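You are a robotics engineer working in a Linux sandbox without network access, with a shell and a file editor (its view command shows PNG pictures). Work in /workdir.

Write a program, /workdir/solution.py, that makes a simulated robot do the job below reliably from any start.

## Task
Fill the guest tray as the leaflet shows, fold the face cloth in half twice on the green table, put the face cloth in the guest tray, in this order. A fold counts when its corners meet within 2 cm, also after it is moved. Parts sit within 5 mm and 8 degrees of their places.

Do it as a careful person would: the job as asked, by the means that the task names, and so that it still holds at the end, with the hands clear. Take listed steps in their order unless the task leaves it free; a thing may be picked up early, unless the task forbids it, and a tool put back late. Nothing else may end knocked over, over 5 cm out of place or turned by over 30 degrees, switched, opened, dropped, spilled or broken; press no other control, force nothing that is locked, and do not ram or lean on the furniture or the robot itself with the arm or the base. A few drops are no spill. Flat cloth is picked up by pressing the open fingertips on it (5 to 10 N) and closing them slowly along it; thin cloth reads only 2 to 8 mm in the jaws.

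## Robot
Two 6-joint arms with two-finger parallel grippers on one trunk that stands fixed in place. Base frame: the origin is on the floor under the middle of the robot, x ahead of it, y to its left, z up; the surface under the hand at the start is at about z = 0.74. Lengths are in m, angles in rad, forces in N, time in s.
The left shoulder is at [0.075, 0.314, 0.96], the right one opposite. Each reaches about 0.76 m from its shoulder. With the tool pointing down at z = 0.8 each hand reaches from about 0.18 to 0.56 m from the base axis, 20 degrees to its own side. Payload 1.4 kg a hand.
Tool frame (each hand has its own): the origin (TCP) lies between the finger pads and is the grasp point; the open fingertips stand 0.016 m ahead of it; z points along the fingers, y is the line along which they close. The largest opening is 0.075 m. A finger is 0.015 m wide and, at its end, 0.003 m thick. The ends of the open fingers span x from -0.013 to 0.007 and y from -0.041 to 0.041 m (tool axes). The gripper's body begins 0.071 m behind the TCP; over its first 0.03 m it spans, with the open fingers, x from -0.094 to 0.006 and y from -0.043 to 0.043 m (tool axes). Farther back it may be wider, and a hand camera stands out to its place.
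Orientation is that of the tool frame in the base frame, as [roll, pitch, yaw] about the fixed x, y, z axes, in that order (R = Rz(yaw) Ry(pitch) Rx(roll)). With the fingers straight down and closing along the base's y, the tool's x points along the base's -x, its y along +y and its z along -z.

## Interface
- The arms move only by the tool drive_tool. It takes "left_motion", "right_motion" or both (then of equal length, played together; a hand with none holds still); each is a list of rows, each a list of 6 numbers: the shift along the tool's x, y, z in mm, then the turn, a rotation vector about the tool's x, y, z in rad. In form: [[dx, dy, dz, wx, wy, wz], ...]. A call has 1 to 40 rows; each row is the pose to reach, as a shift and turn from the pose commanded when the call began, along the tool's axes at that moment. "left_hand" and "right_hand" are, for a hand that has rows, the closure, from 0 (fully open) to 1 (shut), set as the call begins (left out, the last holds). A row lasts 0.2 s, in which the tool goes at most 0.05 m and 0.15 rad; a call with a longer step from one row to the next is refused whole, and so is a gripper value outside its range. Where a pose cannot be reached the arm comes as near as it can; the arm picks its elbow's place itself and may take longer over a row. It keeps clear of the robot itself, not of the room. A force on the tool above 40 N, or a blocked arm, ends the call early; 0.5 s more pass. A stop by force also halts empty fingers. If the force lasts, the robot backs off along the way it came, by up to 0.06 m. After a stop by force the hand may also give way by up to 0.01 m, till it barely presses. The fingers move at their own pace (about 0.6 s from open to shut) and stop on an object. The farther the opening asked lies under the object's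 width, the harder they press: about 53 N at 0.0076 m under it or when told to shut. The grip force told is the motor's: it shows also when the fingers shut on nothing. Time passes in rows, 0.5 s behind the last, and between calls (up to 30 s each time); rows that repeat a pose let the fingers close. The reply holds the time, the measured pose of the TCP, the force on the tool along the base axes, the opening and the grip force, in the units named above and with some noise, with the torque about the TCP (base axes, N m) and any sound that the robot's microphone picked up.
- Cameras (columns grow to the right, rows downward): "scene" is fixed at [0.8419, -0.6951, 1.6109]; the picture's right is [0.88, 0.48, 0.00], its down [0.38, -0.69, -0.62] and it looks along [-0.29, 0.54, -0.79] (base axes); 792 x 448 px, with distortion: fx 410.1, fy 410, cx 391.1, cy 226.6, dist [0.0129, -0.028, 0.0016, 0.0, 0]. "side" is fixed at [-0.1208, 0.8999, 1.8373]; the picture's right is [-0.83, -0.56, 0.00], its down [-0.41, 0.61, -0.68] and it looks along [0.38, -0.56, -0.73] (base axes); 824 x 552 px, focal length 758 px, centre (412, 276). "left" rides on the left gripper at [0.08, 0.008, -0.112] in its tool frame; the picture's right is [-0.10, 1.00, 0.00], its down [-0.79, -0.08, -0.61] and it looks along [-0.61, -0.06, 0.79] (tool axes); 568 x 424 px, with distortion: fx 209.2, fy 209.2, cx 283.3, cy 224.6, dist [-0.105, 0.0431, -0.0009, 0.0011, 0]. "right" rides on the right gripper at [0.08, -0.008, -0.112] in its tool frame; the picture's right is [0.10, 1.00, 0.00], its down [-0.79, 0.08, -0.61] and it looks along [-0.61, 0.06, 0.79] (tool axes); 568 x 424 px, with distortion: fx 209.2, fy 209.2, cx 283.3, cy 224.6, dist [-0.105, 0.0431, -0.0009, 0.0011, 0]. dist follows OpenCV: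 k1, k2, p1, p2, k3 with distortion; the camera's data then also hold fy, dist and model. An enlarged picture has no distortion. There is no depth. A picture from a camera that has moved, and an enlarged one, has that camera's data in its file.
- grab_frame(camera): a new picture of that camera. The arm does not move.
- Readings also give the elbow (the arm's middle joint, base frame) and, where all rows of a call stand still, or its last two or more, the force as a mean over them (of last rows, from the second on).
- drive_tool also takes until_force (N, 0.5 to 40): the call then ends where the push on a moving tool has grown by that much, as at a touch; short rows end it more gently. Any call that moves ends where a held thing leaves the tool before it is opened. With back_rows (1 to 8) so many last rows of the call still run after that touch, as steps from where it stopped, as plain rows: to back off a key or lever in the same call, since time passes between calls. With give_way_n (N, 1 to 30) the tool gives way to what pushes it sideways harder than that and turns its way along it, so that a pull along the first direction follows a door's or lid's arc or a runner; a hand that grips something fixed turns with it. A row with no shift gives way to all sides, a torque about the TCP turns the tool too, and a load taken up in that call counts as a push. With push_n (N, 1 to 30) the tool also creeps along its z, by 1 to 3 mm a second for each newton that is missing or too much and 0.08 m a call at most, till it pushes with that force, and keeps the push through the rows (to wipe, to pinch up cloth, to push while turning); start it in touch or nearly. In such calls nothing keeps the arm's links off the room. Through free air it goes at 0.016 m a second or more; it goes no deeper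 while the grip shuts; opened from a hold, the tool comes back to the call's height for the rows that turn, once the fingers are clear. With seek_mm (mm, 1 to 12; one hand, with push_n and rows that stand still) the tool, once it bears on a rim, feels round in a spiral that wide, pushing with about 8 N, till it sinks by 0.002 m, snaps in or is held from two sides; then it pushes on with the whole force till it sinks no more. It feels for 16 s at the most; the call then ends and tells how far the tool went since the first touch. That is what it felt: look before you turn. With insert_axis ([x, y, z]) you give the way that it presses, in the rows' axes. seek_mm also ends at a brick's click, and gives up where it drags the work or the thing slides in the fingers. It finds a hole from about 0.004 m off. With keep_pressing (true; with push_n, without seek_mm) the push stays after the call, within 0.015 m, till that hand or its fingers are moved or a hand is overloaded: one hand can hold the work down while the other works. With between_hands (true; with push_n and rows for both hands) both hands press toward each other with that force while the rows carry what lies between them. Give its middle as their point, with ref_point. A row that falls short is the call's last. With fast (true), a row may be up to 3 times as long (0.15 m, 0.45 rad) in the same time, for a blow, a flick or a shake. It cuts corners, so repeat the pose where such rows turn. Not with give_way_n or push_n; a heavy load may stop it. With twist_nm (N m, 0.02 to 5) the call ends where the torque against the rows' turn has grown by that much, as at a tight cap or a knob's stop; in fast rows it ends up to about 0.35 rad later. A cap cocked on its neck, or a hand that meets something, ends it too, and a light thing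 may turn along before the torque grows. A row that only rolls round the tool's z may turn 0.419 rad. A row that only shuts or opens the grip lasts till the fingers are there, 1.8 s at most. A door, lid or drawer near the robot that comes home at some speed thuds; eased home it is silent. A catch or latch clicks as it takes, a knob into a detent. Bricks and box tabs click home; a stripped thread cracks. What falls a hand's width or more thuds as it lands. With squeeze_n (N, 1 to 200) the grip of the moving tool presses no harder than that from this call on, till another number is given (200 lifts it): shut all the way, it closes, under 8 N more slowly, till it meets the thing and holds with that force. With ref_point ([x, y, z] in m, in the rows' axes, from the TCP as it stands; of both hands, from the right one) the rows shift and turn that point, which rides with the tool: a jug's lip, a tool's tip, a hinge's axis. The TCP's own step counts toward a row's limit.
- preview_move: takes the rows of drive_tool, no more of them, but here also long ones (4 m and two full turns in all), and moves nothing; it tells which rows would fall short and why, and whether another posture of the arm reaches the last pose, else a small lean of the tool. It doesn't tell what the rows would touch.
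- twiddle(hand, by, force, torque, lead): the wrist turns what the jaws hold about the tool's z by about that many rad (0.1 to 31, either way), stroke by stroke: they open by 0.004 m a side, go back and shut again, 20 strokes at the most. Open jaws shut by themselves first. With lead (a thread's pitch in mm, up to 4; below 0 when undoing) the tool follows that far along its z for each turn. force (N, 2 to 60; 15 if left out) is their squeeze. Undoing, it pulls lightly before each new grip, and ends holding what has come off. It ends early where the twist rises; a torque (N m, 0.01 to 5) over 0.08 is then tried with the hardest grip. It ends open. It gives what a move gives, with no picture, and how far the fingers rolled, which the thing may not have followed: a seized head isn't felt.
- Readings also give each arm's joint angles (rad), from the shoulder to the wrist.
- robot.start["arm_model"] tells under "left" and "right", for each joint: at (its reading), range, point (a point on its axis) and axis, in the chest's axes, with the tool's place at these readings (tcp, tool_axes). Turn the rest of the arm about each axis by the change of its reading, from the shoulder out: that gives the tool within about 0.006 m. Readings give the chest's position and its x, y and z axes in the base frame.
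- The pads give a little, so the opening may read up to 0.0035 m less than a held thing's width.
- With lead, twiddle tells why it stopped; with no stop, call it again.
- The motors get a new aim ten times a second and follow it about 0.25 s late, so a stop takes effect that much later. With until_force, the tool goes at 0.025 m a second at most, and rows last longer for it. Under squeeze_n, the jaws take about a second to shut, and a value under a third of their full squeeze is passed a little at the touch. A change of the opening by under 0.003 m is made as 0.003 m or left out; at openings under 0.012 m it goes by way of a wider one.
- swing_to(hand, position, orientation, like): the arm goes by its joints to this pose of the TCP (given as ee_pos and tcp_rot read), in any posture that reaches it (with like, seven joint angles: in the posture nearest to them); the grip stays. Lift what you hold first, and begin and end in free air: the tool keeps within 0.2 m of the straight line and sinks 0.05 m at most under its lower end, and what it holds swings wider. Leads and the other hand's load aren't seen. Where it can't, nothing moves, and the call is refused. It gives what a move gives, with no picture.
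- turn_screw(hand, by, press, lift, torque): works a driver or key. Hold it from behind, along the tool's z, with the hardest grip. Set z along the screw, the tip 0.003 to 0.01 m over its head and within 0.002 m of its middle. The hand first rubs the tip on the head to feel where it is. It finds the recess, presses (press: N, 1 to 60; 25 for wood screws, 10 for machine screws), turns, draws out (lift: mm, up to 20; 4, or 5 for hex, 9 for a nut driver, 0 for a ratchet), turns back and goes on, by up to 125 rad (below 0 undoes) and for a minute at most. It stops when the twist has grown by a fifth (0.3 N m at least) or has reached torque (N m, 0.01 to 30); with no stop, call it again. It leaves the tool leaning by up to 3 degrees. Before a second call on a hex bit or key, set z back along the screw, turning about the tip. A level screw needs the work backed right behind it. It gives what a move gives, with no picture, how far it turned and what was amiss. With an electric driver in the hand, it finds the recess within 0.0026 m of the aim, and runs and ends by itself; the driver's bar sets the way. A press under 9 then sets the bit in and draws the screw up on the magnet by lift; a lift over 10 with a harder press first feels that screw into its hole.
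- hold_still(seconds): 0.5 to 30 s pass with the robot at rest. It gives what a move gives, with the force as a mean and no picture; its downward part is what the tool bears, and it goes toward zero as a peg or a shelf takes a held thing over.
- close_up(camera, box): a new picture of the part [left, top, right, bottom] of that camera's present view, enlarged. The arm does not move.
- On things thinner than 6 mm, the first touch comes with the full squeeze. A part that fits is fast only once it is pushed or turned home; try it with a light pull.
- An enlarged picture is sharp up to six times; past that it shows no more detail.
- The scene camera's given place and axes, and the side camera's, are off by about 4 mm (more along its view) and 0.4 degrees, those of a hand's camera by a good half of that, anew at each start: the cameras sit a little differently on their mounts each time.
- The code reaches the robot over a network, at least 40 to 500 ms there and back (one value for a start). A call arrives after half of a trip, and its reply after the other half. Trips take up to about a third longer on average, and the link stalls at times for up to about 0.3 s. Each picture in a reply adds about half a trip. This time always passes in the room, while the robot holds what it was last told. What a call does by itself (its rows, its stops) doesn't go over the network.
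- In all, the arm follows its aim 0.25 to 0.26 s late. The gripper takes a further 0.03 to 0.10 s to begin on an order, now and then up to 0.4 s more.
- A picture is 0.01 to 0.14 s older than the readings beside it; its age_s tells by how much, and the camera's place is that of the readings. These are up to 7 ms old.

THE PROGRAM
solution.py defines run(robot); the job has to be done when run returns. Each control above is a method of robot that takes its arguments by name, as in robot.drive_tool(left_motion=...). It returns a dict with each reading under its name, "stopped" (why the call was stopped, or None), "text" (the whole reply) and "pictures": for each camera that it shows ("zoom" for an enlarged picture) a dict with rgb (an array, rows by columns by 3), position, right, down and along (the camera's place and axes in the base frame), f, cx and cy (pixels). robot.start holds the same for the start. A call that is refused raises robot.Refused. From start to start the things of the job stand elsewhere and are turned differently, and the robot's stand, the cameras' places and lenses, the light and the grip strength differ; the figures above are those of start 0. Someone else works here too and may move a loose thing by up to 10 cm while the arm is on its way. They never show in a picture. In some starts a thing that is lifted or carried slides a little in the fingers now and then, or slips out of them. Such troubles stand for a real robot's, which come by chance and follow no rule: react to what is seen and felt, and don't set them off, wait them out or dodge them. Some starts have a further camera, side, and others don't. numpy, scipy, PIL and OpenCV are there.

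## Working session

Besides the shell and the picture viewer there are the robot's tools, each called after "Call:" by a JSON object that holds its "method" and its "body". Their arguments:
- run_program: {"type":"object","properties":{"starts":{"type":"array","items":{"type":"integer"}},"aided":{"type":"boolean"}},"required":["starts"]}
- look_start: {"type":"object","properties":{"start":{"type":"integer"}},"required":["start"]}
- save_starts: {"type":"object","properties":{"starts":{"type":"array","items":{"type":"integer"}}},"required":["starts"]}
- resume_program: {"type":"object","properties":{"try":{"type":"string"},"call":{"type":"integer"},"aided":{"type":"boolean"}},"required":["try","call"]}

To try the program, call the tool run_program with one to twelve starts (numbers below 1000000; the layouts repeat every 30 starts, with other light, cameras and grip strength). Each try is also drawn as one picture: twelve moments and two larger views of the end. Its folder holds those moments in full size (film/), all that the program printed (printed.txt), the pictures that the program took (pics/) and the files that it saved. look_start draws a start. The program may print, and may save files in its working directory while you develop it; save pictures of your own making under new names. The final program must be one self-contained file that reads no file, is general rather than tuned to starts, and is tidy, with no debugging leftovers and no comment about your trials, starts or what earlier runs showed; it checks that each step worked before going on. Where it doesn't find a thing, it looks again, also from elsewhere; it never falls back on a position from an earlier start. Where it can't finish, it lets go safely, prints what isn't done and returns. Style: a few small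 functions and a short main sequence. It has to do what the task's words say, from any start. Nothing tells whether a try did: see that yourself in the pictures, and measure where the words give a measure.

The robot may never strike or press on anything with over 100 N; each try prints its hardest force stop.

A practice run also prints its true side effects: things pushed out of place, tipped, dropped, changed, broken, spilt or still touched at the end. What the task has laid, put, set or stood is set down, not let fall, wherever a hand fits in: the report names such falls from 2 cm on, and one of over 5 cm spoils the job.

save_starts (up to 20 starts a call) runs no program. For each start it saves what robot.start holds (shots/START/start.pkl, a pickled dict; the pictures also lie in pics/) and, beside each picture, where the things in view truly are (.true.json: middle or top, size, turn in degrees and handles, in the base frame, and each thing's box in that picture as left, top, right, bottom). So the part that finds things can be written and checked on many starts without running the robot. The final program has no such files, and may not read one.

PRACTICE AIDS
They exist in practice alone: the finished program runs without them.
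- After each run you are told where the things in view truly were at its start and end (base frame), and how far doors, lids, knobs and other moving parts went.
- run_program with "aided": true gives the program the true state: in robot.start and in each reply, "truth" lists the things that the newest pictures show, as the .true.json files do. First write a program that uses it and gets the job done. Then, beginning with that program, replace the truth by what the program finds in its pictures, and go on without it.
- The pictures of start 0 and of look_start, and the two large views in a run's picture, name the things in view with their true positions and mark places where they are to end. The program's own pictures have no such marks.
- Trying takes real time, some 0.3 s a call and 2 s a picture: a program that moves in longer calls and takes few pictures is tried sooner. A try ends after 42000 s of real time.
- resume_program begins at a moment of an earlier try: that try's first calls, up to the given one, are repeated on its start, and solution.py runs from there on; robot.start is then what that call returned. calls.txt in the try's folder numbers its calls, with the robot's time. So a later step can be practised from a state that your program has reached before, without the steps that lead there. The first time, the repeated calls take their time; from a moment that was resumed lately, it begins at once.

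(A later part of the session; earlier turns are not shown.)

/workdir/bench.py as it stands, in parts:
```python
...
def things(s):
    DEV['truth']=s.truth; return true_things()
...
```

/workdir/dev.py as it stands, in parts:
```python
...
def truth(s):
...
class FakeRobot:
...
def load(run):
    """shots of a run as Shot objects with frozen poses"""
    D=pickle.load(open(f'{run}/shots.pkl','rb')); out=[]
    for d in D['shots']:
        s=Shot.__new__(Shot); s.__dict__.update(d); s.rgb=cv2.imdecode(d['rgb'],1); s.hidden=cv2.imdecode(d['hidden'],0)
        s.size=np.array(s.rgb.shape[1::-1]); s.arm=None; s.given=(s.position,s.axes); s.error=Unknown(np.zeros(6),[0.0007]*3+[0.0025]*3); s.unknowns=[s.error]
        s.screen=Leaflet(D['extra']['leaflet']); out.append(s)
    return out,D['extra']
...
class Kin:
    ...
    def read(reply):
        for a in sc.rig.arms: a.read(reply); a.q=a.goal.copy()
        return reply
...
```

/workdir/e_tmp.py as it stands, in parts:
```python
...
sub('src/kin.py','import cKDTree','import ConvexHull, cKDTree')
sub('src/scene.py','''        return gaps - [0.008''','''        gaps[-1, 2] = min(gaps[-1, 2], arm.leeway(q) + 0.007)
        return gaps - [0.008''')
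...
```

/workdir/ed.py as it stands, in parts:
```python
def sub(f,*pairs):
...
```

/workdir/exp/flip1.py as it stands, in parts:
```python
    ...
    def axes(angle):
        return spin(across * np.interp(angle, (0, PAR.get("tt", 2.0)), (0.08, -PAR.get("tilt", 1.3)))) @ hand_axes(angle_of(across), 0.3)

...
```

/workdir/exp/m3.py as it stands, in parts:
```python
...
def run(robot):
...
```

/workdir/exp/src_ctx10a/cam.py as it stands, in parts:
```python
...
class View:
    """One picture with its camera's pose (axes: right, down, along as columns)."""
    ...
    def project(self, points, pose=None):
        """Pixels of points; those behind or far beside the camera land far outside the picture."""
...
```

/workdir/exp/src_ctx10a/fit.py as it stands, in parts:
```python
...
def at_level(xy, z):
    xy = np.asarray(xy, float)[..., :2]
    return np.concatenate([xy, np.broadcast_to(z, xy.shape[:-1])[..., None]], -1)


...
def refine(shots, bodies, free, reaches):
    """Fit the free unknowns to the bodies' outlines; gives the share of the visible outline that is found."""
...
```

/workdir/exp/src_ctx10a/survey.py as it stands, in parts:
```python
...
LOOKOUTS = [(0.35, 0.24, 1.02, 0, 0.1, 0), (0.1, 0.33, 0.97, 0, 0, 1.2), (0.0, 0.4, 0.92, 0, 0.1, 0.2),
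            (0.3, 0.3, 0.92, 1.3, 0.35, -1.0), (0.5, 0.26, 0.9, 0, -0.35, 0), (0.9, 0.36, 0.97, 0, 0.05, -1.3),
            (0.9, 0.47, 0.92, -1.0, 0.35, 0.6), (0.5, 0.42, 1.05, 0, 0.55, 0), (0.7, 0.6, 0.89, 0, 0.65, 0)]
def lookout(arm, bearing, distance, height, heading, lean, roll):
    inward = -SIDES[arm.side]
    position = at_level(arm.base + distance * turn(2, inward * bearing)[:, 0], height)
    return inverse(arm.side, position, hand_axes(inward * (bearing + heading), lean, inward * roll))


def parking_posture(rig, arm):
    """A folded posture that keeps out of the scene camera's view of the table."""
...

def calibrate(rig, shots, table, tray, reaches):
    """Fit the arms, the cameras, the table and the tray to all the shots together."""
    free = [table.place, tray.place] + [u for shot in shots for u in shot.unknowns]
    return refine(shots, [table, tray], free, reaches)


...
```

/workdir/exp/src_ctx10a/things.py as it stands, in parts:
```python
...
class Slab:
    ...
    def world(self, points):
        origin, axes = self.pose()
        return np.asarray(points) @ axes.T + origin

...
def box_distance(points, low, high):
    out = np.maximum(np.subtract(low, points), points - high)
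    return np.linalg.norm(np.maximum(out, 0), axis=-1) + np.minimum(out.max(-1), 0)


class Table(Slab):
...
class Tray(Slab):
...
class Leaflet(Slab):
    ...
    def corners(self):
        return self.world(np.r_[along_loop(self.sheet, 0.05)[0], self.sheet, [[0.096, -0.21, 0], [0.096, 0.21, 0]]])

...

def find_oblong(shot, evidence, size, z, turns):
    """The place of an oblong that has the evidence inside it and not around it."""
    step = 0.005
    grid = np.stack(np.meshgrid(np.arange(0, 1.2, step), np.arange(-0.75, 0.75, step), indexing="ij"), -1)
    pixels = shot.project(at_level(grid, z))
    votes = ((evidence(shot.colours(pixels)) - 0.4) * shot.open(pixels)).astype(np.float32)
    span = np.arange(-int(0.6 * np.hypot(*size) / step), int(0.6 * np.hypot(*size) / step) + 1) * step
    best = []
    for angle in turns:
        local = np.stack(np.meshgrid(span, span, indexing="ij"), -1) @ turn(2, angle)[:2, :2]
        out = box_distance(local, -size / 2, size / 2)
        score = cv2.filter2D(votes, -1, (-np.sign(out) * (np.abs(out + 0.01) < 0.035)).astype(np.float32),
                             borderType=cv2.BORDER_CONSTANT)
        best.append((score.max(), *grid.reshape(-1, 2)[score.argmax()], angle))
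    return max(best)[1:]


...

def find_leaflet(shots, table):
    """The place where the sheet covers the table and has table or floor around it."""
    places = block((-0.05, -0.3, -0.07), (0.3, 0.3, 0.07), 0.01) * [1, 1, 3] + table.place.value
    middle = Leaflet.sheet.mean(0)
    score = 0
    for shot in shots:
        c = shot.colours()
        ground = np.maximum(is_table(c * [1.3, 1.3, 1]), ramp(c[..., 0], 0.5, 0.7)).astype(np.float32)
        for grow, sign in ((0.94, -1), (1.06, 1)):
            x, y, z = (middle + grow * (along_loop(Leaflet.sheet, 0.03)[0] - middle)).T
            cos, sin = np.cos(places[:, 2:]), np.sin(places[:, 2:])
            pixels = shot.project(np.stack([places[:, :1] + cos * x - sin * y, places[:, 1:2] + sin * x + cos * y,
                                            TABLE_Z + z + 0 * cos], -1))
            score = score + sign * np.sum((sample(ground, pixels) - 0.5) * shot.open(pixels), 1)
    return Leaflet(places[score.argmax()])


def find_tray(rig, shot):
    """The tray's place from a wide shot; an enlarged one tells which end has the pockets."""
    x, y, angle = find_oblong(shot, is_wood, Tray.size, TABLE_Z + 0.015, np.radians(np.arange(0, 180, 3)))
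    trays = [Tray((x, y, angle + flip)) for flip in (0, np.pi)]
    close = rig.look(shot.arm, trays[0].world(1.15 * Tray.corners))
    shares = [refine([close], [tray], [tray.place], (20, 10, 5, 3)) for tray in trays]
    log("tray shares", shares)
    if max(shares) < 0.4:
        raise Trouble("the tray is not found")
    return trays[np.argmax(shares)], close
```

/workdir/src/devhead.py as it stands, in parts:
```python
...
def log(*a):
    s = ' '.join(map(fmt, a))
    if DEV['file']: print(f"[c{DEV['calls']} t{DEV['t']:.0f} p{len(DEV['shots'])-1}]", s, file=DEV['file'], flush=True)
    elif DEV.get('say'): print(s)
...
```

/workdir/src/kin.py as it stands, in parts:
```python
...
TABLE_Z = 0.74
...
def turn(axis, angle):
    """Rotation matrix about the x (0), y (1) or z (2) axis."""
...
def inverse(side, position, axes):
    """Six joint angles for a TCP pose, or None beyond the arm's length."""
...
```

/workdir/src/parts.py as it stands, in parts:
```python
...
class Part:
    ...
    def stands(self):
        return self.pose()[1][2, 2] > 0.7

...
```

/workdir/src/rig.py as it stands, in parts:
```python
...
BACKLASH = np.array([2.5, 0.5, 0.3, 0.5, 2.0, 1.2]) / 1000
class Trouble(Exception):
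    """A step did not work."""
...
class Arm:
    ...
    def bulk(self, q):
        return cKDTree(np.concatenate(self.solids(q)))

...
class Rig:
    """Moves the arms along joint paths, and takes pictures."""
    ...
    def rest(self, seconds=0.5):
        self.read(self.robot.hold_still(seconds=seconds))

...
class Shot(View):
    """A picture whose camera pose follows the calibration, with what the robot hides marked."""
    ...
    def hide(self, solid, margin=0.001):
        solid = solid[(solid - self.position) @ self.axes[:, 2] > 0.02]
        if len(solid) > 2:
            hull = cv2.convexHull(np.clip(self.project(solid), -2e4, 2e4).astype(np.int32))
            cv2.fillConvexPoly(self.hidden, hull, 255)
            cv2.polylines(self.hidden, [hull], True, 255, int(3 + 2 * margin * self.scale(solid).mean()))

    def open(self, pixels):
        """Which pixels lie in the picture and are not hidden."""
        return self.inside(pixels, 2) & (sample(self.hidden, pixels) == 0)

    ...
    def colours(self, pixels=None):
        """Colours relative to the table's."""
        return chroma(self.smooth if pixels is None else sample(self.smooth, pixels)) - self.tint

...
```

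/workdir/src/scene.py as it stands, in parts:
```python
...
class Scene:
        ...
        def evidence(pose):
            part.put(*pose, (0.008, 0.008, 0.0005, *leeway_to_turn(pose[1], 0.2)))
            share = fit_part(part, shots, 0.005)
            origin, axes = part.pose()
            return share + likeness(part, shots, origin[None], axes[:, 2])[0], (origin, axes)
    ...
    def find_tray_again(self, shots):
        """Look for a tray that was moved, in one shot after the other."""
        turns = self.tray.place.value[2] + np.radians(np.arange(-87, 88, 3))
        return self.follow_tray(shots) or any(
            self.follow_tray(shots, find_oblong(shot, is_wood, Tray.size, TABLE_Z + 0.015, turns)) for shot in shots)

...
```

```bash
cd /workdir && ls runs/064_start6/pics | head -8; cat runs/064_start6/pics/$(ls runs/064_start6/pics | grep json | sed -n 3p) | head -c 700; echo; sed -n 1,53p src/cam.py; ls runs/066_start35/pics | head -50 | tr '\n' ' '; df -h . | tail -1
```

```text
# ------------------------------------------------------------------ pictures

class View:
    """One picture with its camera's pose (axes: right, down, along as columns)."""

    def __init__(self, picture):
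        self.rgb = picture["rgb"]
        self.size = np.array(self.rgb.shape[1::-1])
        self.position = np.array(picture["position"], float)
        self.axes = Rotation.from_matrix(np.array([picture[k] for k in ("right", "down", "along")]).T).as_matrix()
        self.focal = np.array([picture["f"], picture.get("fy", picture["f"])])
        self.centre = np.array([picture["cx"], picture["cy"]]) - 0.5
        self.dist = np.array(picture.get("dist", np.zeros(5)), float)

    def project(self, points, pose=None):
        """Pixels of points; those behind or far beside the camera land far outside the picture."""
        position, axes = pose or (self.position, self.axes)
        c = (np.asarray(points, float) - position) @ axes
        depth = np.maximum(c[..., 2], 1e-4)
        x, y = c[..., 0] / depth, c[..., 1] / depth
        k1, k2, p1, p2, k3 = self.dist
        r2 = np.minimum(x * x + y * y, 4.0)
        gain = 1 + r2 * (k1 + r2 * (k2 + r2 * k3))
        xc, yc = np.clip(x, -2, 2), np.clip(y, -2, 2)
        return np.stack([x * gain + 2 * p1 * xc * yc + p2 * (r2 + 2 * xc * xc),
                         y * gain + 2 * p2 * xc * yc + p1 * (r2 + 2 * yc * yc)], -1) * self.focal + self.centre

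    def rays(self, pixels):
        flat = ((np.asarray(pixels, float) - self.centre) / self.focal).reshape(-1, 1, 2)
        flat = cv2.undistortPointsIter(flat, np.eye(3), self.dist, None, None, (cv2.TERM_CRITERIA_COUNT, 30, 0))
        return unit(np.c_[flat[:, 0], np.ones(len(flat))] @ self.axes.T).reshape(*np.shape(pixels)[:-1], 3)

    def on_level(self, pixels, z):
        """Where the rays of the pixels meet the level z."""
        rays = self.rays(pixels)
        return self.position + rays * ((z - self.position[2]) / np.minimum(rays[..., 2:], -1e-3))

    def inside(self, pixels, margin=0):
        return np.all((pixels >= margin) & (pixels <= self.size - 1 - margin), -1)

    def scale(self, points):
        """Pixels per metre at the points."""
        return self.focal[0] / np.maximum((points - self.position) @ self.axes[:, 2], 0.01)


def sample(image, pixels):
    """Bilinear values of an image at pixels of any shape."""
    flat = np.clip(pixels.reshape(-1, 2), -1e4, 1e4).astype(np.float32)
    grid = np.resize(flat, (-(-max(len(flat), 1) // 512), 512, 2))
    values = cv2.remap(image, grid, None, cv2.INTER_LINEAR, borderMode=cv2.BORDER_REPLICATE)
    return values.reshape(-1, *image.shape[2:])[:len(flat)].reshape(*pixels.shape[:-1], *image.shape[2:])
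000_left.json 000_left.png 000_right.json 000_right.png 000_scene.json 000_scene.png 000_side.json 000_side.png 004_scene.json 004_scene.png 005_zoom.json 005_zoom.png /dev/vda        252G  4.4G   77G   6% /ls: cannot access 'runs/064_start6/pics': No such file or directory
ls: cannot access 'runs/064_start6/pics': No such file or directory
cat: runs/064_start6/pics/: No such file or directory
```

```bash
cd /workdir && ls -d runs/*/pics | tr '\n' ' '; echo; ls runs/066_start30/pics | head -60 | tr '\n' ' '; cat runs/066_start30/pics/005_zoom.json; ls runs/066_start30 runs/064_start6; python3 - <<'E'
import pickle
D=pickle.load(open('runs/064_start6/shots.pkl','rb'))
for s in D['shots'][:4]: print({k:v for k,v in s.items() if k not in('rgb','hidden','truth')})
E
```

```text
runs/065_start1/pics runs/065_start4/pics runs/066_start30/pics runs/066_start31/pics runs/066_start33/pics runs/066_start35/pics runs/066_start37/pics runs/066_start42/pics runs/066_start43/pics runs/066_start46/pics 
000_left.json 000_left.png 000_right.json 000_right.png 000_scene.json 000_scene.png 000_side.json 000_side.png 005_scene.json 005_scene.png 006_zoom.json 006_zoom.png 010_left.json 010_left.png 013_left.json 013_left.png 017_left.json 017_left.png 020_left.json 020_left.png 024_left.json 024_left.png 028_left.json 028_left.png 031_left.json 031_left.png 035_left.json 035_left.png 038_left.json 038_left.png 043_right.json 043_right.png 047_right.json 047_right.png 050_right.json 050_right.png 054_right.json 054_right.png 057_right.json 057_right.png 061_right.json 061_right.png 064_right.json 064_right.png 068_right.json 068_right.png 071_right.json 071_right.png 074_zoom.json 074_zoom.png 078_zoom.json 078_zoom.png 086_zoom.json 086_zoom.png 093_zoom.json 093_zoom.png 099_zoom.json 099_zoom.png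 1002_zoom.json 1002_zoom.png runs/064_start6:
calls.txt
film.png
log.txt
printed.txt
shots.pkl
solution.py

runs/066_start30:
calls.txt
film
film.png
log.txt
packet0.pkl
packet1.pkl
packet3.pkl
packet5.pkl
packet6.pkl
pics
printed.txt
shots.pkl
solution.py
{'position': array([ 0.15058189, -0.37270851,  1.77869032]), 'axes': array([[ 0.68922214, -0.63090169,  0.35628064],
       [-0.72449441, -0.59399734,  0.34967844],
       [-0.00898297, -0.49912946, -0.86648086]]), 'focal': array([603.4, 603.2]), 'centre': array([390.6, 226.1]), 'dist': array([ 0.0129, -0.028 ,  0.0016,  0.    ,  0.    ]), 'tint': array([ 2.4108887e-03, -3.4048462e-01,  5.1190872e+00], dtype=float32), 'cam': 'scene', 'q': None, 'call': 4, 'note': None, 'hands': None}
{'position': array([ 0.15058189, -0.37270851,  1.77869032]), 'axes': array([[ 0.68922214, -0.63090169,  0.35628064],
       [-0.72449441, -0.59399734,  0.34967844],
       [-0.00898297, -0.49912946, -0.86648086]]), 'focal': array([1094., 1094.]), 'centre': array([262.5,  46.1]), 'dist': array([0., 0., 0., 0., 0.]), 'tint': array([ 0.00639629, -0.37511516,  5.0147324 ], dtype=float32), 'cam': 'scene', 'q': None, 'call': 5, 'note': None, 'hands': None}
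{'position': array([0.19915839, 0.24729902, 1.11998731]), 'axes': array([[ 0.39996779,  0.63990363,  0.65616242],
       [ 0.9165233 , -0.27668012, -0.28884797],
       [-0.00328777,  0.71691803, -0.69714972]]), 'focal': array([209.2, 209.2]), 'centre': array([282.8, 224.1]), 'dist': array([-0.105 ,  0.0431, -0.0009,  0.0011,  0.    ]), 'tint': array([-4.2386055e-03, -3.3991480e-01,  5.2111549e+00], dtype=float32), 'cam': 'left', 'q': array([ 0.3505, -0.0315,  1.6883,  1.3925,  1.571 ,  0.0018]), 'call': 8, 'note': None, 'hands': None}
{'position': array([0.36763019, 0.34455593, 1.0798894 ]), 'axes': array([[ 0.97810743,  0.13099591,  0.16169699],
       [ 0.20373903, -0.76104666, -0.61587206],
       [ 0.04238223,  0.63533303, -0.77107437]]), 'focal': array([209.2, 209.2]), 'centre': array([282.8, 224.1]), 'dist': array([-0.105 ,  0.0431, -0.0009,  0.0011,  0.    ]), 'tint': array([-0.00651574, -0.33511662,  5.259413  ], dtype=float32), 'cam': 'left', 'q': array([ 0.2205,  0.2855,  1.5383,  1.3125,  1.576 , -1.0828]), 'call': 11, 'note': None, 'hands': None}cat: runs/066_start30/pics/005_zoom.json: No such file or directory
```

```bash
cd /workdir && cp -r src exp/src_ctx11a && python3 - <<'E'
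from ed import sub
sub('src/things.py',
('def find_oblong(','def find_leaflet('),'''def find_oblong(shots, evidence, size, z, turns):
    """The place of an oblong that has the evidence inside it and not around it."""
    step = 0.005
    grid = np.stack(np.meshgrid(np.arange(0, 1.2, step), np.arange(-0.75, 0.75, step), indexing="ij"), -1)
    votes, count = np.zeros((2, *grid.shape[:2]), np.float32)
    for shot in shots:
        pixels = shot.project(at_level(grid, z))
        votes += (evidence(shot.colours(pixels)) - 0.4) * shot.open(pixels)
        count += shot.open(pixels)
    span = np.arange(-int(0.6 * np.hypot(*size) / step), int(0.6 * np.hypot(*size) / step) + 1) * step
    best = []
    for angle in turns:
        local = np.stack(np.meshgrid(span, span, indexing="ij"), -1) @ turn(2, angle)[:2, :2]
        out = box_distance(local, -size / 2, size / 2)
        pattern = (-np.sign(out) * (np.abs(out + 0.01) < 0.035)).astype(np.float32)
        score = cv2.filter2D(votes / np.maximum(count, 1), -1, pattern, borderType=cv2.BORDER_CONSTANT)
        best.append((score.max(), *grid.reshape(-1, 2)[score.argmax()], angle))
    return max(best)[1:]


def find_table(shots):
    """The table's place, from the first of the shots alone or else from all."""
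    for some in (shots[:1], shots):
        table = Table(find_oblong(some, is_table, Table.size, TABLE_Z, np.radians(np.arange(-20, 21, 4))))
        if refine(shots[:1], [table], [table.place], (12, 6, 3)) > 0.15:
            break
    return table


''',
)
s=open('src/things.py').read()
i=s.index('def find_tray(rig, shot):')
s=s[:i]+'''def find_tray(shots):
    """The tray's place; its pockets tell which way round it stands."""
    x, y, angle = find_oblong(shots, is_wood, Tray.size, TABLE_Z + 0.015, np.radians(np.arange(0, 180, 3)))
    trays = [Tray((x, y, angle + flip)) for flip in (0, np.pi)]
    shares = [np.mean([refine([shot], [own := Tray(tray.place.value)], [own.place], (8, 4, 2)) for shot in shots]) for tray in trays]
    log("tray shares", shares)
    return trays[np.argmax(shares)]
'''
open('src/things.py','w').write(s)
s=open('src/survey.py').read()
i=s.index('def calibrate(')
s=s[:i]+'''def calibrate(shots, bodies, reaches):
    """Fit the arms, the cameras and the bodies to all the shots together."""
    return refine(shots, bodies, [body.place for body in bodies] + [u for shot in shots for u in shot.unknowns], reaches)


def tour(rig):
    """A shot from the scene camera and one from each of the hands' lookouts."""
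    rig.swing({arm: arm.parked for arm in rig.arms})
    shots = [rig.look()]
    for arm in rig.arms:
        for place in LOOKOUTS:
            rig.swing({arm: lookout(arm, *place)})
            rig.rest()
            shots.append(rig.look(arm))
        rig.swing({arm: arm.parked})
    return shots


def survey(rig):
    """Find the table, the leaflet and the tray, and calibrate the arms on them."""
    for arm in rig.arms:
        arm.parked = parking_posture(rig, arm)
        arm.parked_bulk = arm.bulk(arm.parked)
    shots = tour(rig)
    table = find_table(shots)
    for arm in rig.arms:
        refine([shot for shot in shots if shot.arm is arm], [table], [arm.offsets, arm.stand], (48, 32, 16))
    share = calibrate(shots, [table], (12, 6))
    log("table", share)
    leaflet = rig.screen = find_leaflet([shot for shot in shots if shot.arm and shot.position[2] > 1.07], table)
    for shot in shots:
        shot.screen = leaflet
        shot.hide(leaflet.corners(), 0.005)
    tray = find_tray(shots)
    close = rig.look(None, tray.world(1.15 * Tray.corners))
    close.hide(leaflet.corners(), 0.005)
    share = calibrate(shots + [close], [table, tray], (12, 6, 3, 3))
    log("calibration", share)
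    if share < 0.6:
        raise Trouble("the table and the tray are not found")
    return table, tray, leaflet, shots
'''
open('src/survey.py','w').write(s)
sub('src/scene.py','find_oblong(shot, is_wood, Tray.size, TABLE_Z + 0.015, turns)) for shot in shots)','find_oblong(some, is_wood, Tray.size, TABLE_Z + 0.015, turns))\n            for some in [shots] + [[shot] for shot in shots])')
E
cat > rp.py <<'E'
exec(open('/workdir/dev.py').read())
import multiprocessing as mp, os
from PIL import Image
def stored(run):
    if os.path.isdir(run+'/pics'):
        F=sorted([f for f in glob.glob(run+'/pics/*.json') if 0<int(os.path.basename(f).split('_')[0])<80],key=lambda f:int(os.path.basename(f).split('_')[0]))[:20]
        return [dict(json.load(open(f)),rgb=np.array(Image.open(f[:-4]+'png').convert('RGB')),q=None) for f in F],None
    D=pickle.load(open(run+'/shots.pkl','rb'))
    return [dict(rgb=cv2.imdecode(d['rgb'],1),f=d['focal'][0],fy=d['focal'][1],cx=d['centre'][0]+.5,cy=d['centre'][1]+.5,dist=d['dist'],q=d['q'],old=d['position']) for d in D['shots'][:20]],D['extra']
def one(run):
    s=int(run.split('start')[1]); P,extra=stored('runs/'+run); r=FakeRobot(s); rig=Rig(r); st=r.start['pictures']
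    if len(P)<20: return run+' short'
    queue=P[:1]+P[2:]
    def swing(goals,**k):
        for a,q in goals.items(): a.way=np.where(np.abs(q-a.goal)>1e-3,np.sign(q-a.goal),a.way); a.q=a.goal=q
    def look(arm=None,around=None):
        p=P[1] if around is not None else queue.pop(0); p={**st[arm.side if arm else 'scene'],**({'dist':np.zeros(5),'fy':p['f']} if around is not None else {}),**p}
        if arm and p['q'] is not None: arm.q=p['q']
        elif arm:
            v=View(p); R=v.axes@arm.eye[1].T; arm.q=inverse(arm.side,v.position-R@arm.eye[0],R)-BACKLASH*arm.way
        sh=Shot(p,rig,arm); sh.old=p.get('old'); return sh
    rig.swing,rig.look,rig.rest=swing,look,lambda *a:0
    L=[]; globals()['log']=lambda *a:L.append(' '.join(map(fmt,a))); t=time.process_time()
    try: table,tray,leaflet,shots=survey(rig)
    except Trouble as e: return f'{run} {e} {L}'
    T=truth(s); tr=[t for f in glob.glob(f'/workdir/shots/{s}/pics/*.true.json') for t in json.load(open(f))['things'] if t['name'].endswith('tray') and 'centre' in t][0]
    d=[np.linalg.norm(x.position-x.old) for x in shots[1:] if x.old is not None]
    return f"{run} {L} tray {((tray.place.value[:2]-tr['centre'][:2])*1000).round()} {(np.degrees(tray.place.value[2])-tr['yaw']+180)%360-180:.1f} leaf {extra and (leaflet.place.value-extra['leaflet']).round(3)} dcam {1000*max(d+[0]):.1f} cpu {time.process_time()-t:.0f}"
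if __name__=='__main__':
    with mp.Pool(2) as p:
        for o in p.imap(one,[os.path.basename(r) for a in sys.argv[1:] for r in sorted(glob.glob('runs/'+a))]): print(o,flush=True)
E
OMP_NUM_THREADS=1 python3 rp.py '064_*' '066_start3*' 2>&1 | tail -20
```

```text
064_start0 ['table 0.7402', 'tray shares [0.714, 0.4142]', 'calibration 0.8118'] tray [-2. -2.] -0.3 leaf [ 0.01   0.    -0.001] dcam 1.1 cpu 6
064_start17 ['table 0.7776', 'tray shares [0.4795, 0.8167]', 'calibration 0.8621'] tray [-7. -7.] -0.2 leaf [-0.001  0.003  0.001] dcam 0.9 cpu 6
064_start22 ['table 0.7447', 'tray shares [0.3913, 0.7295]', 'calibration 0.8274'] tray [ 7. -1.] 0.4 leaf [ 0.001  0.001 -0.   ] dcam 1.0 cpu 6
064_start6 ['table 0.7253', 'tray shares [0.7428, 0.393]', 'calibration 0.8298'] tray [ 5. -4.] -0.5 leaf [0.002 0.001 0.   ] dcam 0.7 cpu 6
064_start9 ['table 0.6697', 'tray shares [0.7706, 0.4373]', 'calibration 0.8056'] tray [-1.  2.] 0.2 leaf [ 0.001 -0.009  0.029] dcam 1.4 cpu 6
066_start30 ['table 0.7054', 'tray shares [0.7852, 0.4814]', 'calibration 0.7976'] tray [ 1. -6.] -0.3 leaf None dcam 0.0 cpu 6
066_start31 ['table 0.7342', 'tray shares [0.4563, 0.7679]', 'calibration 0.8689'] tray [4. 0.] -0.5 leaf None dcam 0.0 cpu 6
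066_start33 ['table 0.7154', 'tray shares [0.7403, 0.4059]', 'calibration 0.8308'] tray [0. 3.] 0.0 leaf None dcam 0.0 cpu 6
066_start35 short
066_start37 ['table 0.7287', 'tray shares [0.475, 0.7677]', 'calibration 0.816'] tray [-1.  3.] 0.3 leaf None dcam 0.0 cpu 6
```

```bash
cd /workdir && OMP_NUM_THREADS=1 python3 rp.py '050_*' '059_*' '061_*' '062_*' '065_*' 2>&1 | cut -c1-170 | tail -30
```

```text
050_start10 ['table 0.7016', 'tray shares [0.4303, 0.7346]', 'calibration 0.7983'] tray [-2. -1.] 0.3 leaf [0.013 0.014 0.004] dcam 1.0 cpu 6
050_start12 ['table 0.7273', 'tray shares [0.4563, 0.8054]', 'calibration 0.8607'] tray [-2. -1.] 0.4 leaf [ 0.015 -0.    -0.002] dcam 1.2 cpu 6
050_start13 ['table 0.7014', 'tray shares [0.3581, 0.6627]', 'calibration 0.7799'] tray [ 1. -1.] -0.3 leaf [0.008 0.003 0.004] dcam 1.4 cpu 6
050_start14 ['table 0.655', 'tray shares [0.4321, 0.7339]', 'calibration 0.7962'] tray [ 4. -1.] 0.4 leaf [0.002 0.002 0.001] dcam 0.7 cpu 6
multiprocessing.pool.RemoteTraceback: 
"""
Traceback (most recent call last):
  File "/workdir/rp.py", line 11, in one
    s=int(run.split('start')[1]); P,extra=stored('runs/'+run); r=FakeRobot(s); rig=Rig(r); st=r.start['pictures']
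                                          ~~~~~~^^^^^^^^^^^^^
  File "/workdir/rp.py", line 8, in stored
    D=pickle.load(open(run+'/shots.pkl','rb'))
                  ~~~~^^^^^^^^^^^^^^^^^^^^^^^
FileNotFoundError: [Errno 2] No such file or directory: 'runs/050_start15/shots.pkl'
"""

The above exception was the direct cause of the following exception:

Traceback (most recent call last):
  File "/workdir/rp.py", line 31, in <module>
    for o in p.imap(one,[os.path.basename(r) for a in sys.argv[1:] for r in sorted(glob.glob('runs/'+a))]): print(o,flush=True)
             ~~~~~~^^^^^^^^^^^^^^^^^^^^^^^^^^^^^^^^^^^^^^^^^^^^^^^^^^^^^^^^^^^^^^^^^^^^^^^^^^^^^^^^^^^^^^^
FileNotFoundError: [Errno 2] No such file or directory: 'runs/050_start15/shots.pkl'
```

```bash
cd /workdir && for r in runs/066_*; do echo "$r $(grep -c RELAY $r/log.txt) relay; $(grep -c FLAT $r/log.txt) flat; last $(tail -1 $r/log.txt)"; done; cat runs/066_*/log.txt | grep -E "TROUBLE" | sed 's/^\[[^]]*\] //' | sort | uniq -c | sort -rn; grep -B3 -A2 -h STOPPED runs/066_start30/log.txt runs/066_start31/log.txt | cut -c1-220 | head -50
```

```text
runs/066_start30 4 relay; 7 flat; last [c1809 t3984 p145] real time 6223 cpu 97 MB 477
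runs/066_start31 0 relay; 10 flat; last [c2049 t3934 p169] real time 6345 cpu 122 MB 479
runs/066_start33 3 relay; 10 flat; last [c2080 t4236 p181] real time 6964 cpu 118 MB 477
runs/066_start35 0 relay; 0 flat; last [c5 t5 p-1] real time 6 cpu 1 MB 125
runs/066_start37 0 relay; 0 flat; last [c115 t189 p-1] real time 191 cpu 20 MB 480
runs/066_start42 0 relay; 9 flat; last [c1878 t4263 p154] real time 6573 cpu 108 MB 477
runs/066_start43 0 relay; 7 flat; last [c1929 t3754 p146] real time 6138 cpu 105 MB 477
runs/066_start46 0 relay; 0 flat; last [c144 t326 p-1] real time 332 cpu 26 MB 477
      8 TROUBLE the load has slipped
      8 TROUBLE the cloth is not in the fingers
      7 TROUBLE the corners of the first fold do not meet
      3 TROUBLE the cloth is out of reach
      2 TROUBLE the soap is not as it was
      2 TROUBLE the move was cut short
      2 TROUBLE the lower half of the cloth does not lie flat
      2 TROUBLE the dish is not in the fingers
      2 TROUBLE the balm does not go into its place
      1 TROUBLE the pot is not in the fingers
      1 TROUBLE the dish does not sit in its place
      1 TROUBLE the cloth does not come to lie flat
      1 TROUBLE the candle is not as it was
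[c321 t665 p87] pressed [[[366.5641, 291.0987, 1.3497], [-4.9786, -1.6747, 1.3633], [0.2, 0.9, 13.5]]]
[c322 t666 p87] scoop 42.3 [-4.4769, 2.9378, 2.6841] [-0.3, 0.2, 9.5]
[c323 t669 p87]   >> stopped in row 3 (left hand): the held thing left the tool; the commanded pose is now the measured one
[c323 t669 p87] STOPPED stopped in row 3 (left hand): the held thing left the tool; the commanded pose is now the measured one []
[c325 t670 p87] scoop 22.5 [-4.0735, 3.8849, 3.9208] [-0.2, 1.0, 4.3]
[c326 t672 p87] scoop 7.0 [-1.3282, 2.74, 2.7933] [-2.4, 3.4, 12.2]
--
[c557 t1136 p150] scoop 41.5 [-4.4178, 16.0191, -1.7497] [1.2, 4.4, 14.3]
[c558 t1137 p150]   >> stops so far: 1, the hardest at 40 N
[c558 t1137 p150]   >> stopped in row 4 (left hand): the force on the tool passed its limit at 40 N (the readings are from after the stop); the commanded pose is now the measured one
[c558 t1137 p150] STOPPED stopped in row 4 (left hand): the force on the tool passed its limit at 40 N (the readings are from after the stop); the commanded pose is now the measured one []
[c559 t1138 p150]   >> stops so far: 1, the hardest at 40 N
[c560 t1139 p150]   >> stops so far: 1, the hardest at 40 N
--
[c796 t1703 p197]   >> stops so far: 1, the hardest at 40 N
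[c797 t1708 p197]   >> stops so far: 1, the hardest at 40 N
[c797 t1708 p197]   >> stopped in row 23 (right hand): the held thing left the tool; the commanded pose is now the measured one
[c797 t1708 p197] STOPPED stopped in row 23 (right hand): the held thing left the tool; the commanded pose is now the measured one []
[c798 t1709 p197]   >> stops so far: 1, the hardest at 40 N
[c799 t1710 p197]   >> stops so far: 1, the hardest at 40 N
--
[c987 t2137 p240] scoop 42.3 [-6.1671, 5.4921, 1.8225] [-1.7, 4.2, 15.8]
[c988 t2139 p240]   >> stops so far: 1, the hardest at 40 N
[c988 t2139 p240]   >> stopped in row 3 (left hand): the held thing left the tool; the commanded pose is now the measured one
[c988 t2139 p240] STOPPED stopped in row 3 (left hand): the held thing left the tool; the commanded pose is now the measured one []
[c989 t2140 p240]   >> stops so far: 1, the hardest at 40 N
[c989 t2140 p240]   >> stopped (left hand): the held thing left the tool; the commanded pose is now the measured one
--
[c1198 t2646 p282]   >> stops so far: 1, the hardest at 40 N
[c1199 t2651 p282]   >> stops so far: 1, the hardest at 40 N
[c1199 t2651 p282]   >> stopped in row 18 (left hand): the held thing left the tool; the commanded pose is now the measured one
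[c1199 t2651 p282] STOPPED stopped in row 18 (left hand): the held thing left the tool; the commanded pose is now the measured one []
[c1200 t2652 p282]   >> stops so far: 1, the hardest at 40 N
[c1201 t2652 p282]   >> stops so far: 1, the hardest at 40 N
--
[c1467 t3249 p340] scoop 40.8 [-3.0015, 15.4472, -2.4771] [1.3, 3.5, 12.2]
[c1468 t3250 p340]   >> stops so far: 1, the hardest at 40 N
[c1468 t3250 p340]   >> stopped in row 4 (left hand): the held thing left the tool; the commanded pose is now the measured one
[c1468 t3250 p340] STOPPED stopped in row 4 (left hand): the held thing left the tool; the commanded pose is now the measured one []
[c1469 t3251 p340]   >> stops so far: 1, the hardest at 40 N
[c1470 t3252 p340]   >> stops so far: 1, the hardest at 40 N
--
[c703 t1288 p183] scoop 41.4 [-0.961, 16.186, -0.7788] [3.7, 3.5, 16.1]
[c704 t1289 p183]   >> stops so far: 1, the hardest at 40 N
[c704 t1289 p183]   >> stopped in row 4 (left hand): the force on the tool passed its limit at 40 N (the readings are from after the stop); the commanded pose is now the measured one
[c704 t1289 p183] STOPPED stopped in row 4 (left hand): the force on the tool passed its limit at 40 N (the readings are from after the stop); the commanded pose is now the measured one []
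[c705 t1290 p183]   >> stops so far: 1, the hardest at 40 N
[c706 t1290 p183]   >> stops so far: 1, the hardest at 40 N
--
[c905 t1685 p229] scoop 40.0 [-3.7377, 13.1255, -0.8173] [1.0, 2.3, 13.0]
```

```bash
cd /workdir && OMP_NUM_THREADS=1 python3 rp.py '050_start[6789]' 050_start16 050_start28 '059_start[135]' 059_start14 059_start19 059_start21 '061_*' 2>&1 | cut -c1-150 | tail -30; grep -h "TROUBLE\|FLAT\|FOLD1\|FOLD2" runs/066_*/log.txt | awk '{print $4,$5=="the"?$6" "$7" "$8" "$9:""}' | sort | uniq -c; grep -B9 -h "STOPPED.*force" runs/066_*/log.txt | grep -v ">>" | cut -c1-170
```

```text
059_start3 ['table 0.7424', 'tray shares [0.775, 0.4425]', 'calibration 0.8574'] tray [1. 4.] 0.3 leaf [ 0.006 -0.001  0.025] dcam 1.0 cpu 6
059_start5 ['table 0.7218', 'tray shares [0.7041, 0.398]', 'calibration 0.8113'] tray [0. 2.] -0.2 leaf [0.01  0.001 0.002] dcam 1.9 cpu 6
059_start14 ['table 0.6619', 'tray shares [0.4343, 0.7246]', 'calibration 0.8'] tray [ 4. -1.] 0.4 leaf [0.002 0.001 0.   ] dcam 0.7 cpu 6
059_start19 ['table 0.7046', 'tray shares [0.4579, 0.7844]', 'calibration 0.8468'] tray [-2.  1.] 0.4 leaf [ 0.015  0.014 -0.025] dcam 1.0 cpu 6
059_start21 ['table 0.7322', 'tray shares [0.4522, 0.7594]', 'calibration 0.8335'] tray [ 1. -1.] -0.2 leaf [0.008 0.003 0.003] dcam 1.1 cpu 6
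061_start0 ['table 0.7417', 'tray shares [0.7076, 0.417]', 'calibration 0.8176'] tray [-2. -2.] -0.3 leaf [-0.     0.    -0.001] dcam 1.2 cpu 6
multiprocessing.pool.RemoteTraceback: 
"""
Traceback (most recent call last):
  File "/workdir/rp.py", line 11, in one
    s=int(run.split('start')[1]); P,extra=stored('runs/'+run); r=FakeRobot(s); rig=Rig(r); st=r.start['pictures']
                                          ~~~~~~^^^^^^^^^^^^^
  File "/workdir/rp.py", line 8, in stored
    D=pickle.load(open(run+'/shots.pkl','rb'))
                  ~~~~^^^^^^^^^^^^^^^^^^^^^^^
FileNotFoundError: [Errno 2] No such file or directory: 'runs/061_start10/shots.pkl'
"""

The above exception was the direct cause of the following exception:

Traceback (most recent call last):
  File "/workdir/rp.py", line 31, in <module>
    for o in p.imap(one,[os.path.basename(r) for a in sys.argv[1:] for r in sorted(glob.glob('runs/'+a))]): print(o,flush=True)
             ~~~~~~^^^^^^^^^^^^^^^^^^^^^^^^^^^^^^^^^^^^^^^^^^^^^^^^^^^^^^^^^^^^^^^^^^^^^^^^^^^^^^^^^^^^^^^
FileNotFoundError: [Errno 2] No such file or directory: 'runs/061_start10/shots.pkl'
     43 FLAT 
     39 FOLD1 
     29 FOLD2 
      2 TROUBLE balm does not go
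      1 TROUBLE candle is not as
      1 TROUBLE cloth does not come
      8 TROUBLE cloth is not in
      3 TROUBLE cloth is out of
      7 TROUBLE corners of the first
      1 TROUBLE dish does not sit
      2 TROUBLE dish is not in
      8 TROUBLE load has slipped 
      2 TROUBLE lower half of the
      2 TROUBLE move was cut short
      1 TROUBLE pot is not in
      2 TROUBLE soap is not as
[c550 t1124 p149] folded [[0.303, 0.0151], [0.4507, 0.0302], [0.4406, 0.1883], [0.2912, 0.1701]] [0.1484, 0.1584, 0.1506, 0.1555] [0.0086, 0.0087, 0.0084, 0.0035]
[c550 t1124 p149] SAVED packet1.pkl 550
[c550 t1124 p149] VAR V2 1 0.05 [[0.303, 0.0151], [0.4507, 0.0302], [0.4406, 0.1883], [0.2912, 0.1701]] [[[300, 29, 3], [302, 27, 12], [310, 20, 14], [309, 36, 29]], 0.27
[c553 t1131 p150] miss [0.0197, -1.3069, -0.096]
[c555 t1134 p150] pressed [[[366.8374, 166.0567, 6.4175], [-2.5567, 2.283, -0.2868], [1.7, -0.8, 10.9]]]
[c556 t1135 p150] scoop 59.7 [-4.2498, 9.6709, -1.4693] [2.2, 1.1, 11.4]
[c557 t1136 p150] scoop 41.5 [-4.4178, 16.0191, -1.7497] [1.2, 4.4, 14.3]
[c558 t1137 p150] STOPPED stopped in row 4 (left hand): the force on the tool passed its limit at 40 N (the readings are from after the stop); the commanded pose is now t
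--
[c695 t1275 p182] VAR V9 1 0.05 [[0.2942, 0.0025], [0.4399, 0.0146], [0.4453, 0.1556], [0.296, 0.1565]] [[[312, -2, 7], [299, 17, 3], [289, 16, 17], [301, 12, 12]], 0.26]
[c698 t1282 p183] miss [3.1552, -0.837, -0.0208]
[c699 t1283 p183] nudge [0.0, 0.0, 0.0, -13.8, 0.0, 0.0] [2.0, 2.0, 0.0, -12.0, 0.0, 0.0] [1.0, 1.0, 1.0, 1.0, 1.0, 1.0] [0.8, 5.1, -9.7, 2.2, -2.8, -0.6]
[c699 t1283 p183] miss [1.0834, 0.6115, 0.1664]
[c701 t1285 p183] pressed [[[407.614, 142.6559, 6.8086], [-1.1226, -0.6478, 0.2085], [0.1, -0.6, 9.8]]]
[c702 t1286 p183] scoop 58.3 [-1.3057, 7.4607, -0.4564] [0.8, 1.2, 10.2]
[c703 t1288 p183] scoop 41.4 [-0.961, 16.186, -0.7788] [3.7, 3.5, 16.1]
[c704 t1289 p183] STOPPED stopped in row 4 (left hand): the force on the tool passed its limit at 40 N (the readings are from after the stop); the commanded pose is now t
```

```bash
cd /workdir && cat f9.py; python3 f9.py '066_*' v | grep -i "V1" | cut -c1-220 | head -40
```

```text
from att import *
import collections
def local(Q,C):
    i=np.linalg.norm(Q-C[:,:2].mean(0),axis=1).argmin(); Q=np.roll(Q,-i,0)
    x=unit(Q[2]-Q[3]); y=unit(Q[2]-Q[1]); x=unit(x+np.array([y[1],-y[0]])); y=np.array([-x[1],x[0]])
    return np.c_[(C[:,:2]-(Q[1]+Q[2])/2)@x,(C[:,:2]-(Q[2]+Q[3])/2)@y]
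def quad(r): return np.array(eval(re.search(r'\[\[.*?\]\]',r).group(0)))*1000
R=collections.defaultdict(list)
for d in sorted(sum([glob.glob(f'runs/{a}') for a in sys.argv[1].split()],[])):
    cur=None
    for l in open(d+'/log.txt'):
        m=re.match(r'\[c(\d+) t(\d+) p(-?\d+)\] (\S+)(.*)',l)
        if not m: continue
        tag,rest=m[4],m[5]
        if tag=='FOLD1':
            C=cl(l); o=np.argsort(C[:,1]); r,lf=o[:2],o[2:]; n=0
            L1,L4=min([(C[i,2]+C[j,2],i,j) for i in r for j in lf if (i-j)%2==1] or [(0,r[0],lf[0])])[1:]; order=[L1,r.sum()-L1,lf.sum()-L4,L4]
        elif tag=='VAR': cur=dict(name=rest.split()[0],id=f'{d[14:]} c{m[1]} n{n}',Q0=quad(rest),C0=cl(l)[order],gap=0); n+=1; R[cur['name']].append(cur)
        elif tag=='HANG': cur['gap']=float(rest.split()[0])*1000; cur['H']=cl(l)[order]
        elif cur and tag==cur['name']: cur['C1']=cl(l)[order]
        elif tag=='AFTER': cur['Q1']=quad(rest)
        elif tag=='IRON': R['V1+iron'].append(dict(cur,C1=cl(l)[order])); R['iron'].append(dict(cur,C0=cur['C1'],Q0=cur['Q1'],C1=cl(l)[order]))
for k,V in sorted(R.items()):
    D=[]; print('==',k,len(V))
    for a in V:
        if 'Q1' not in a: continue
        b,c=local(a['Q0'],a['C0']),local(a['Q1'],a['C1']); d=c-b; d-=d[2:].mean(0); D.append(d)
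        if sys.argv[2:]: print(' ',a['id'],'g%.0f %.0f>%.0f'%(a['gap'],span(a['C0']),span(a['C1'])),str(np.r_[d[:2],[d[3]-d[2]]].round().astype(int).tolist()).replace(' ',''))
    print('  drift',sorted(round(span(d)) for d in D))
if sys.argv[2:]==['h']:
    for k in sys.argv[0:0] or ('V1','V1t','V2'):
        for a in R[k]:
            if 'H' in a: print(k,a['id'],round(a['gap']),str((a['H']-[*a['H'][3,:2],0]).astype(int).tolist()).replace(' ',''),'before',str((a['C0']-a['C0'][3])[:3,:2].astype(int).tolist()).replace(' ',''))
== V1 7
== V1+iron 7
== V1t 7
```

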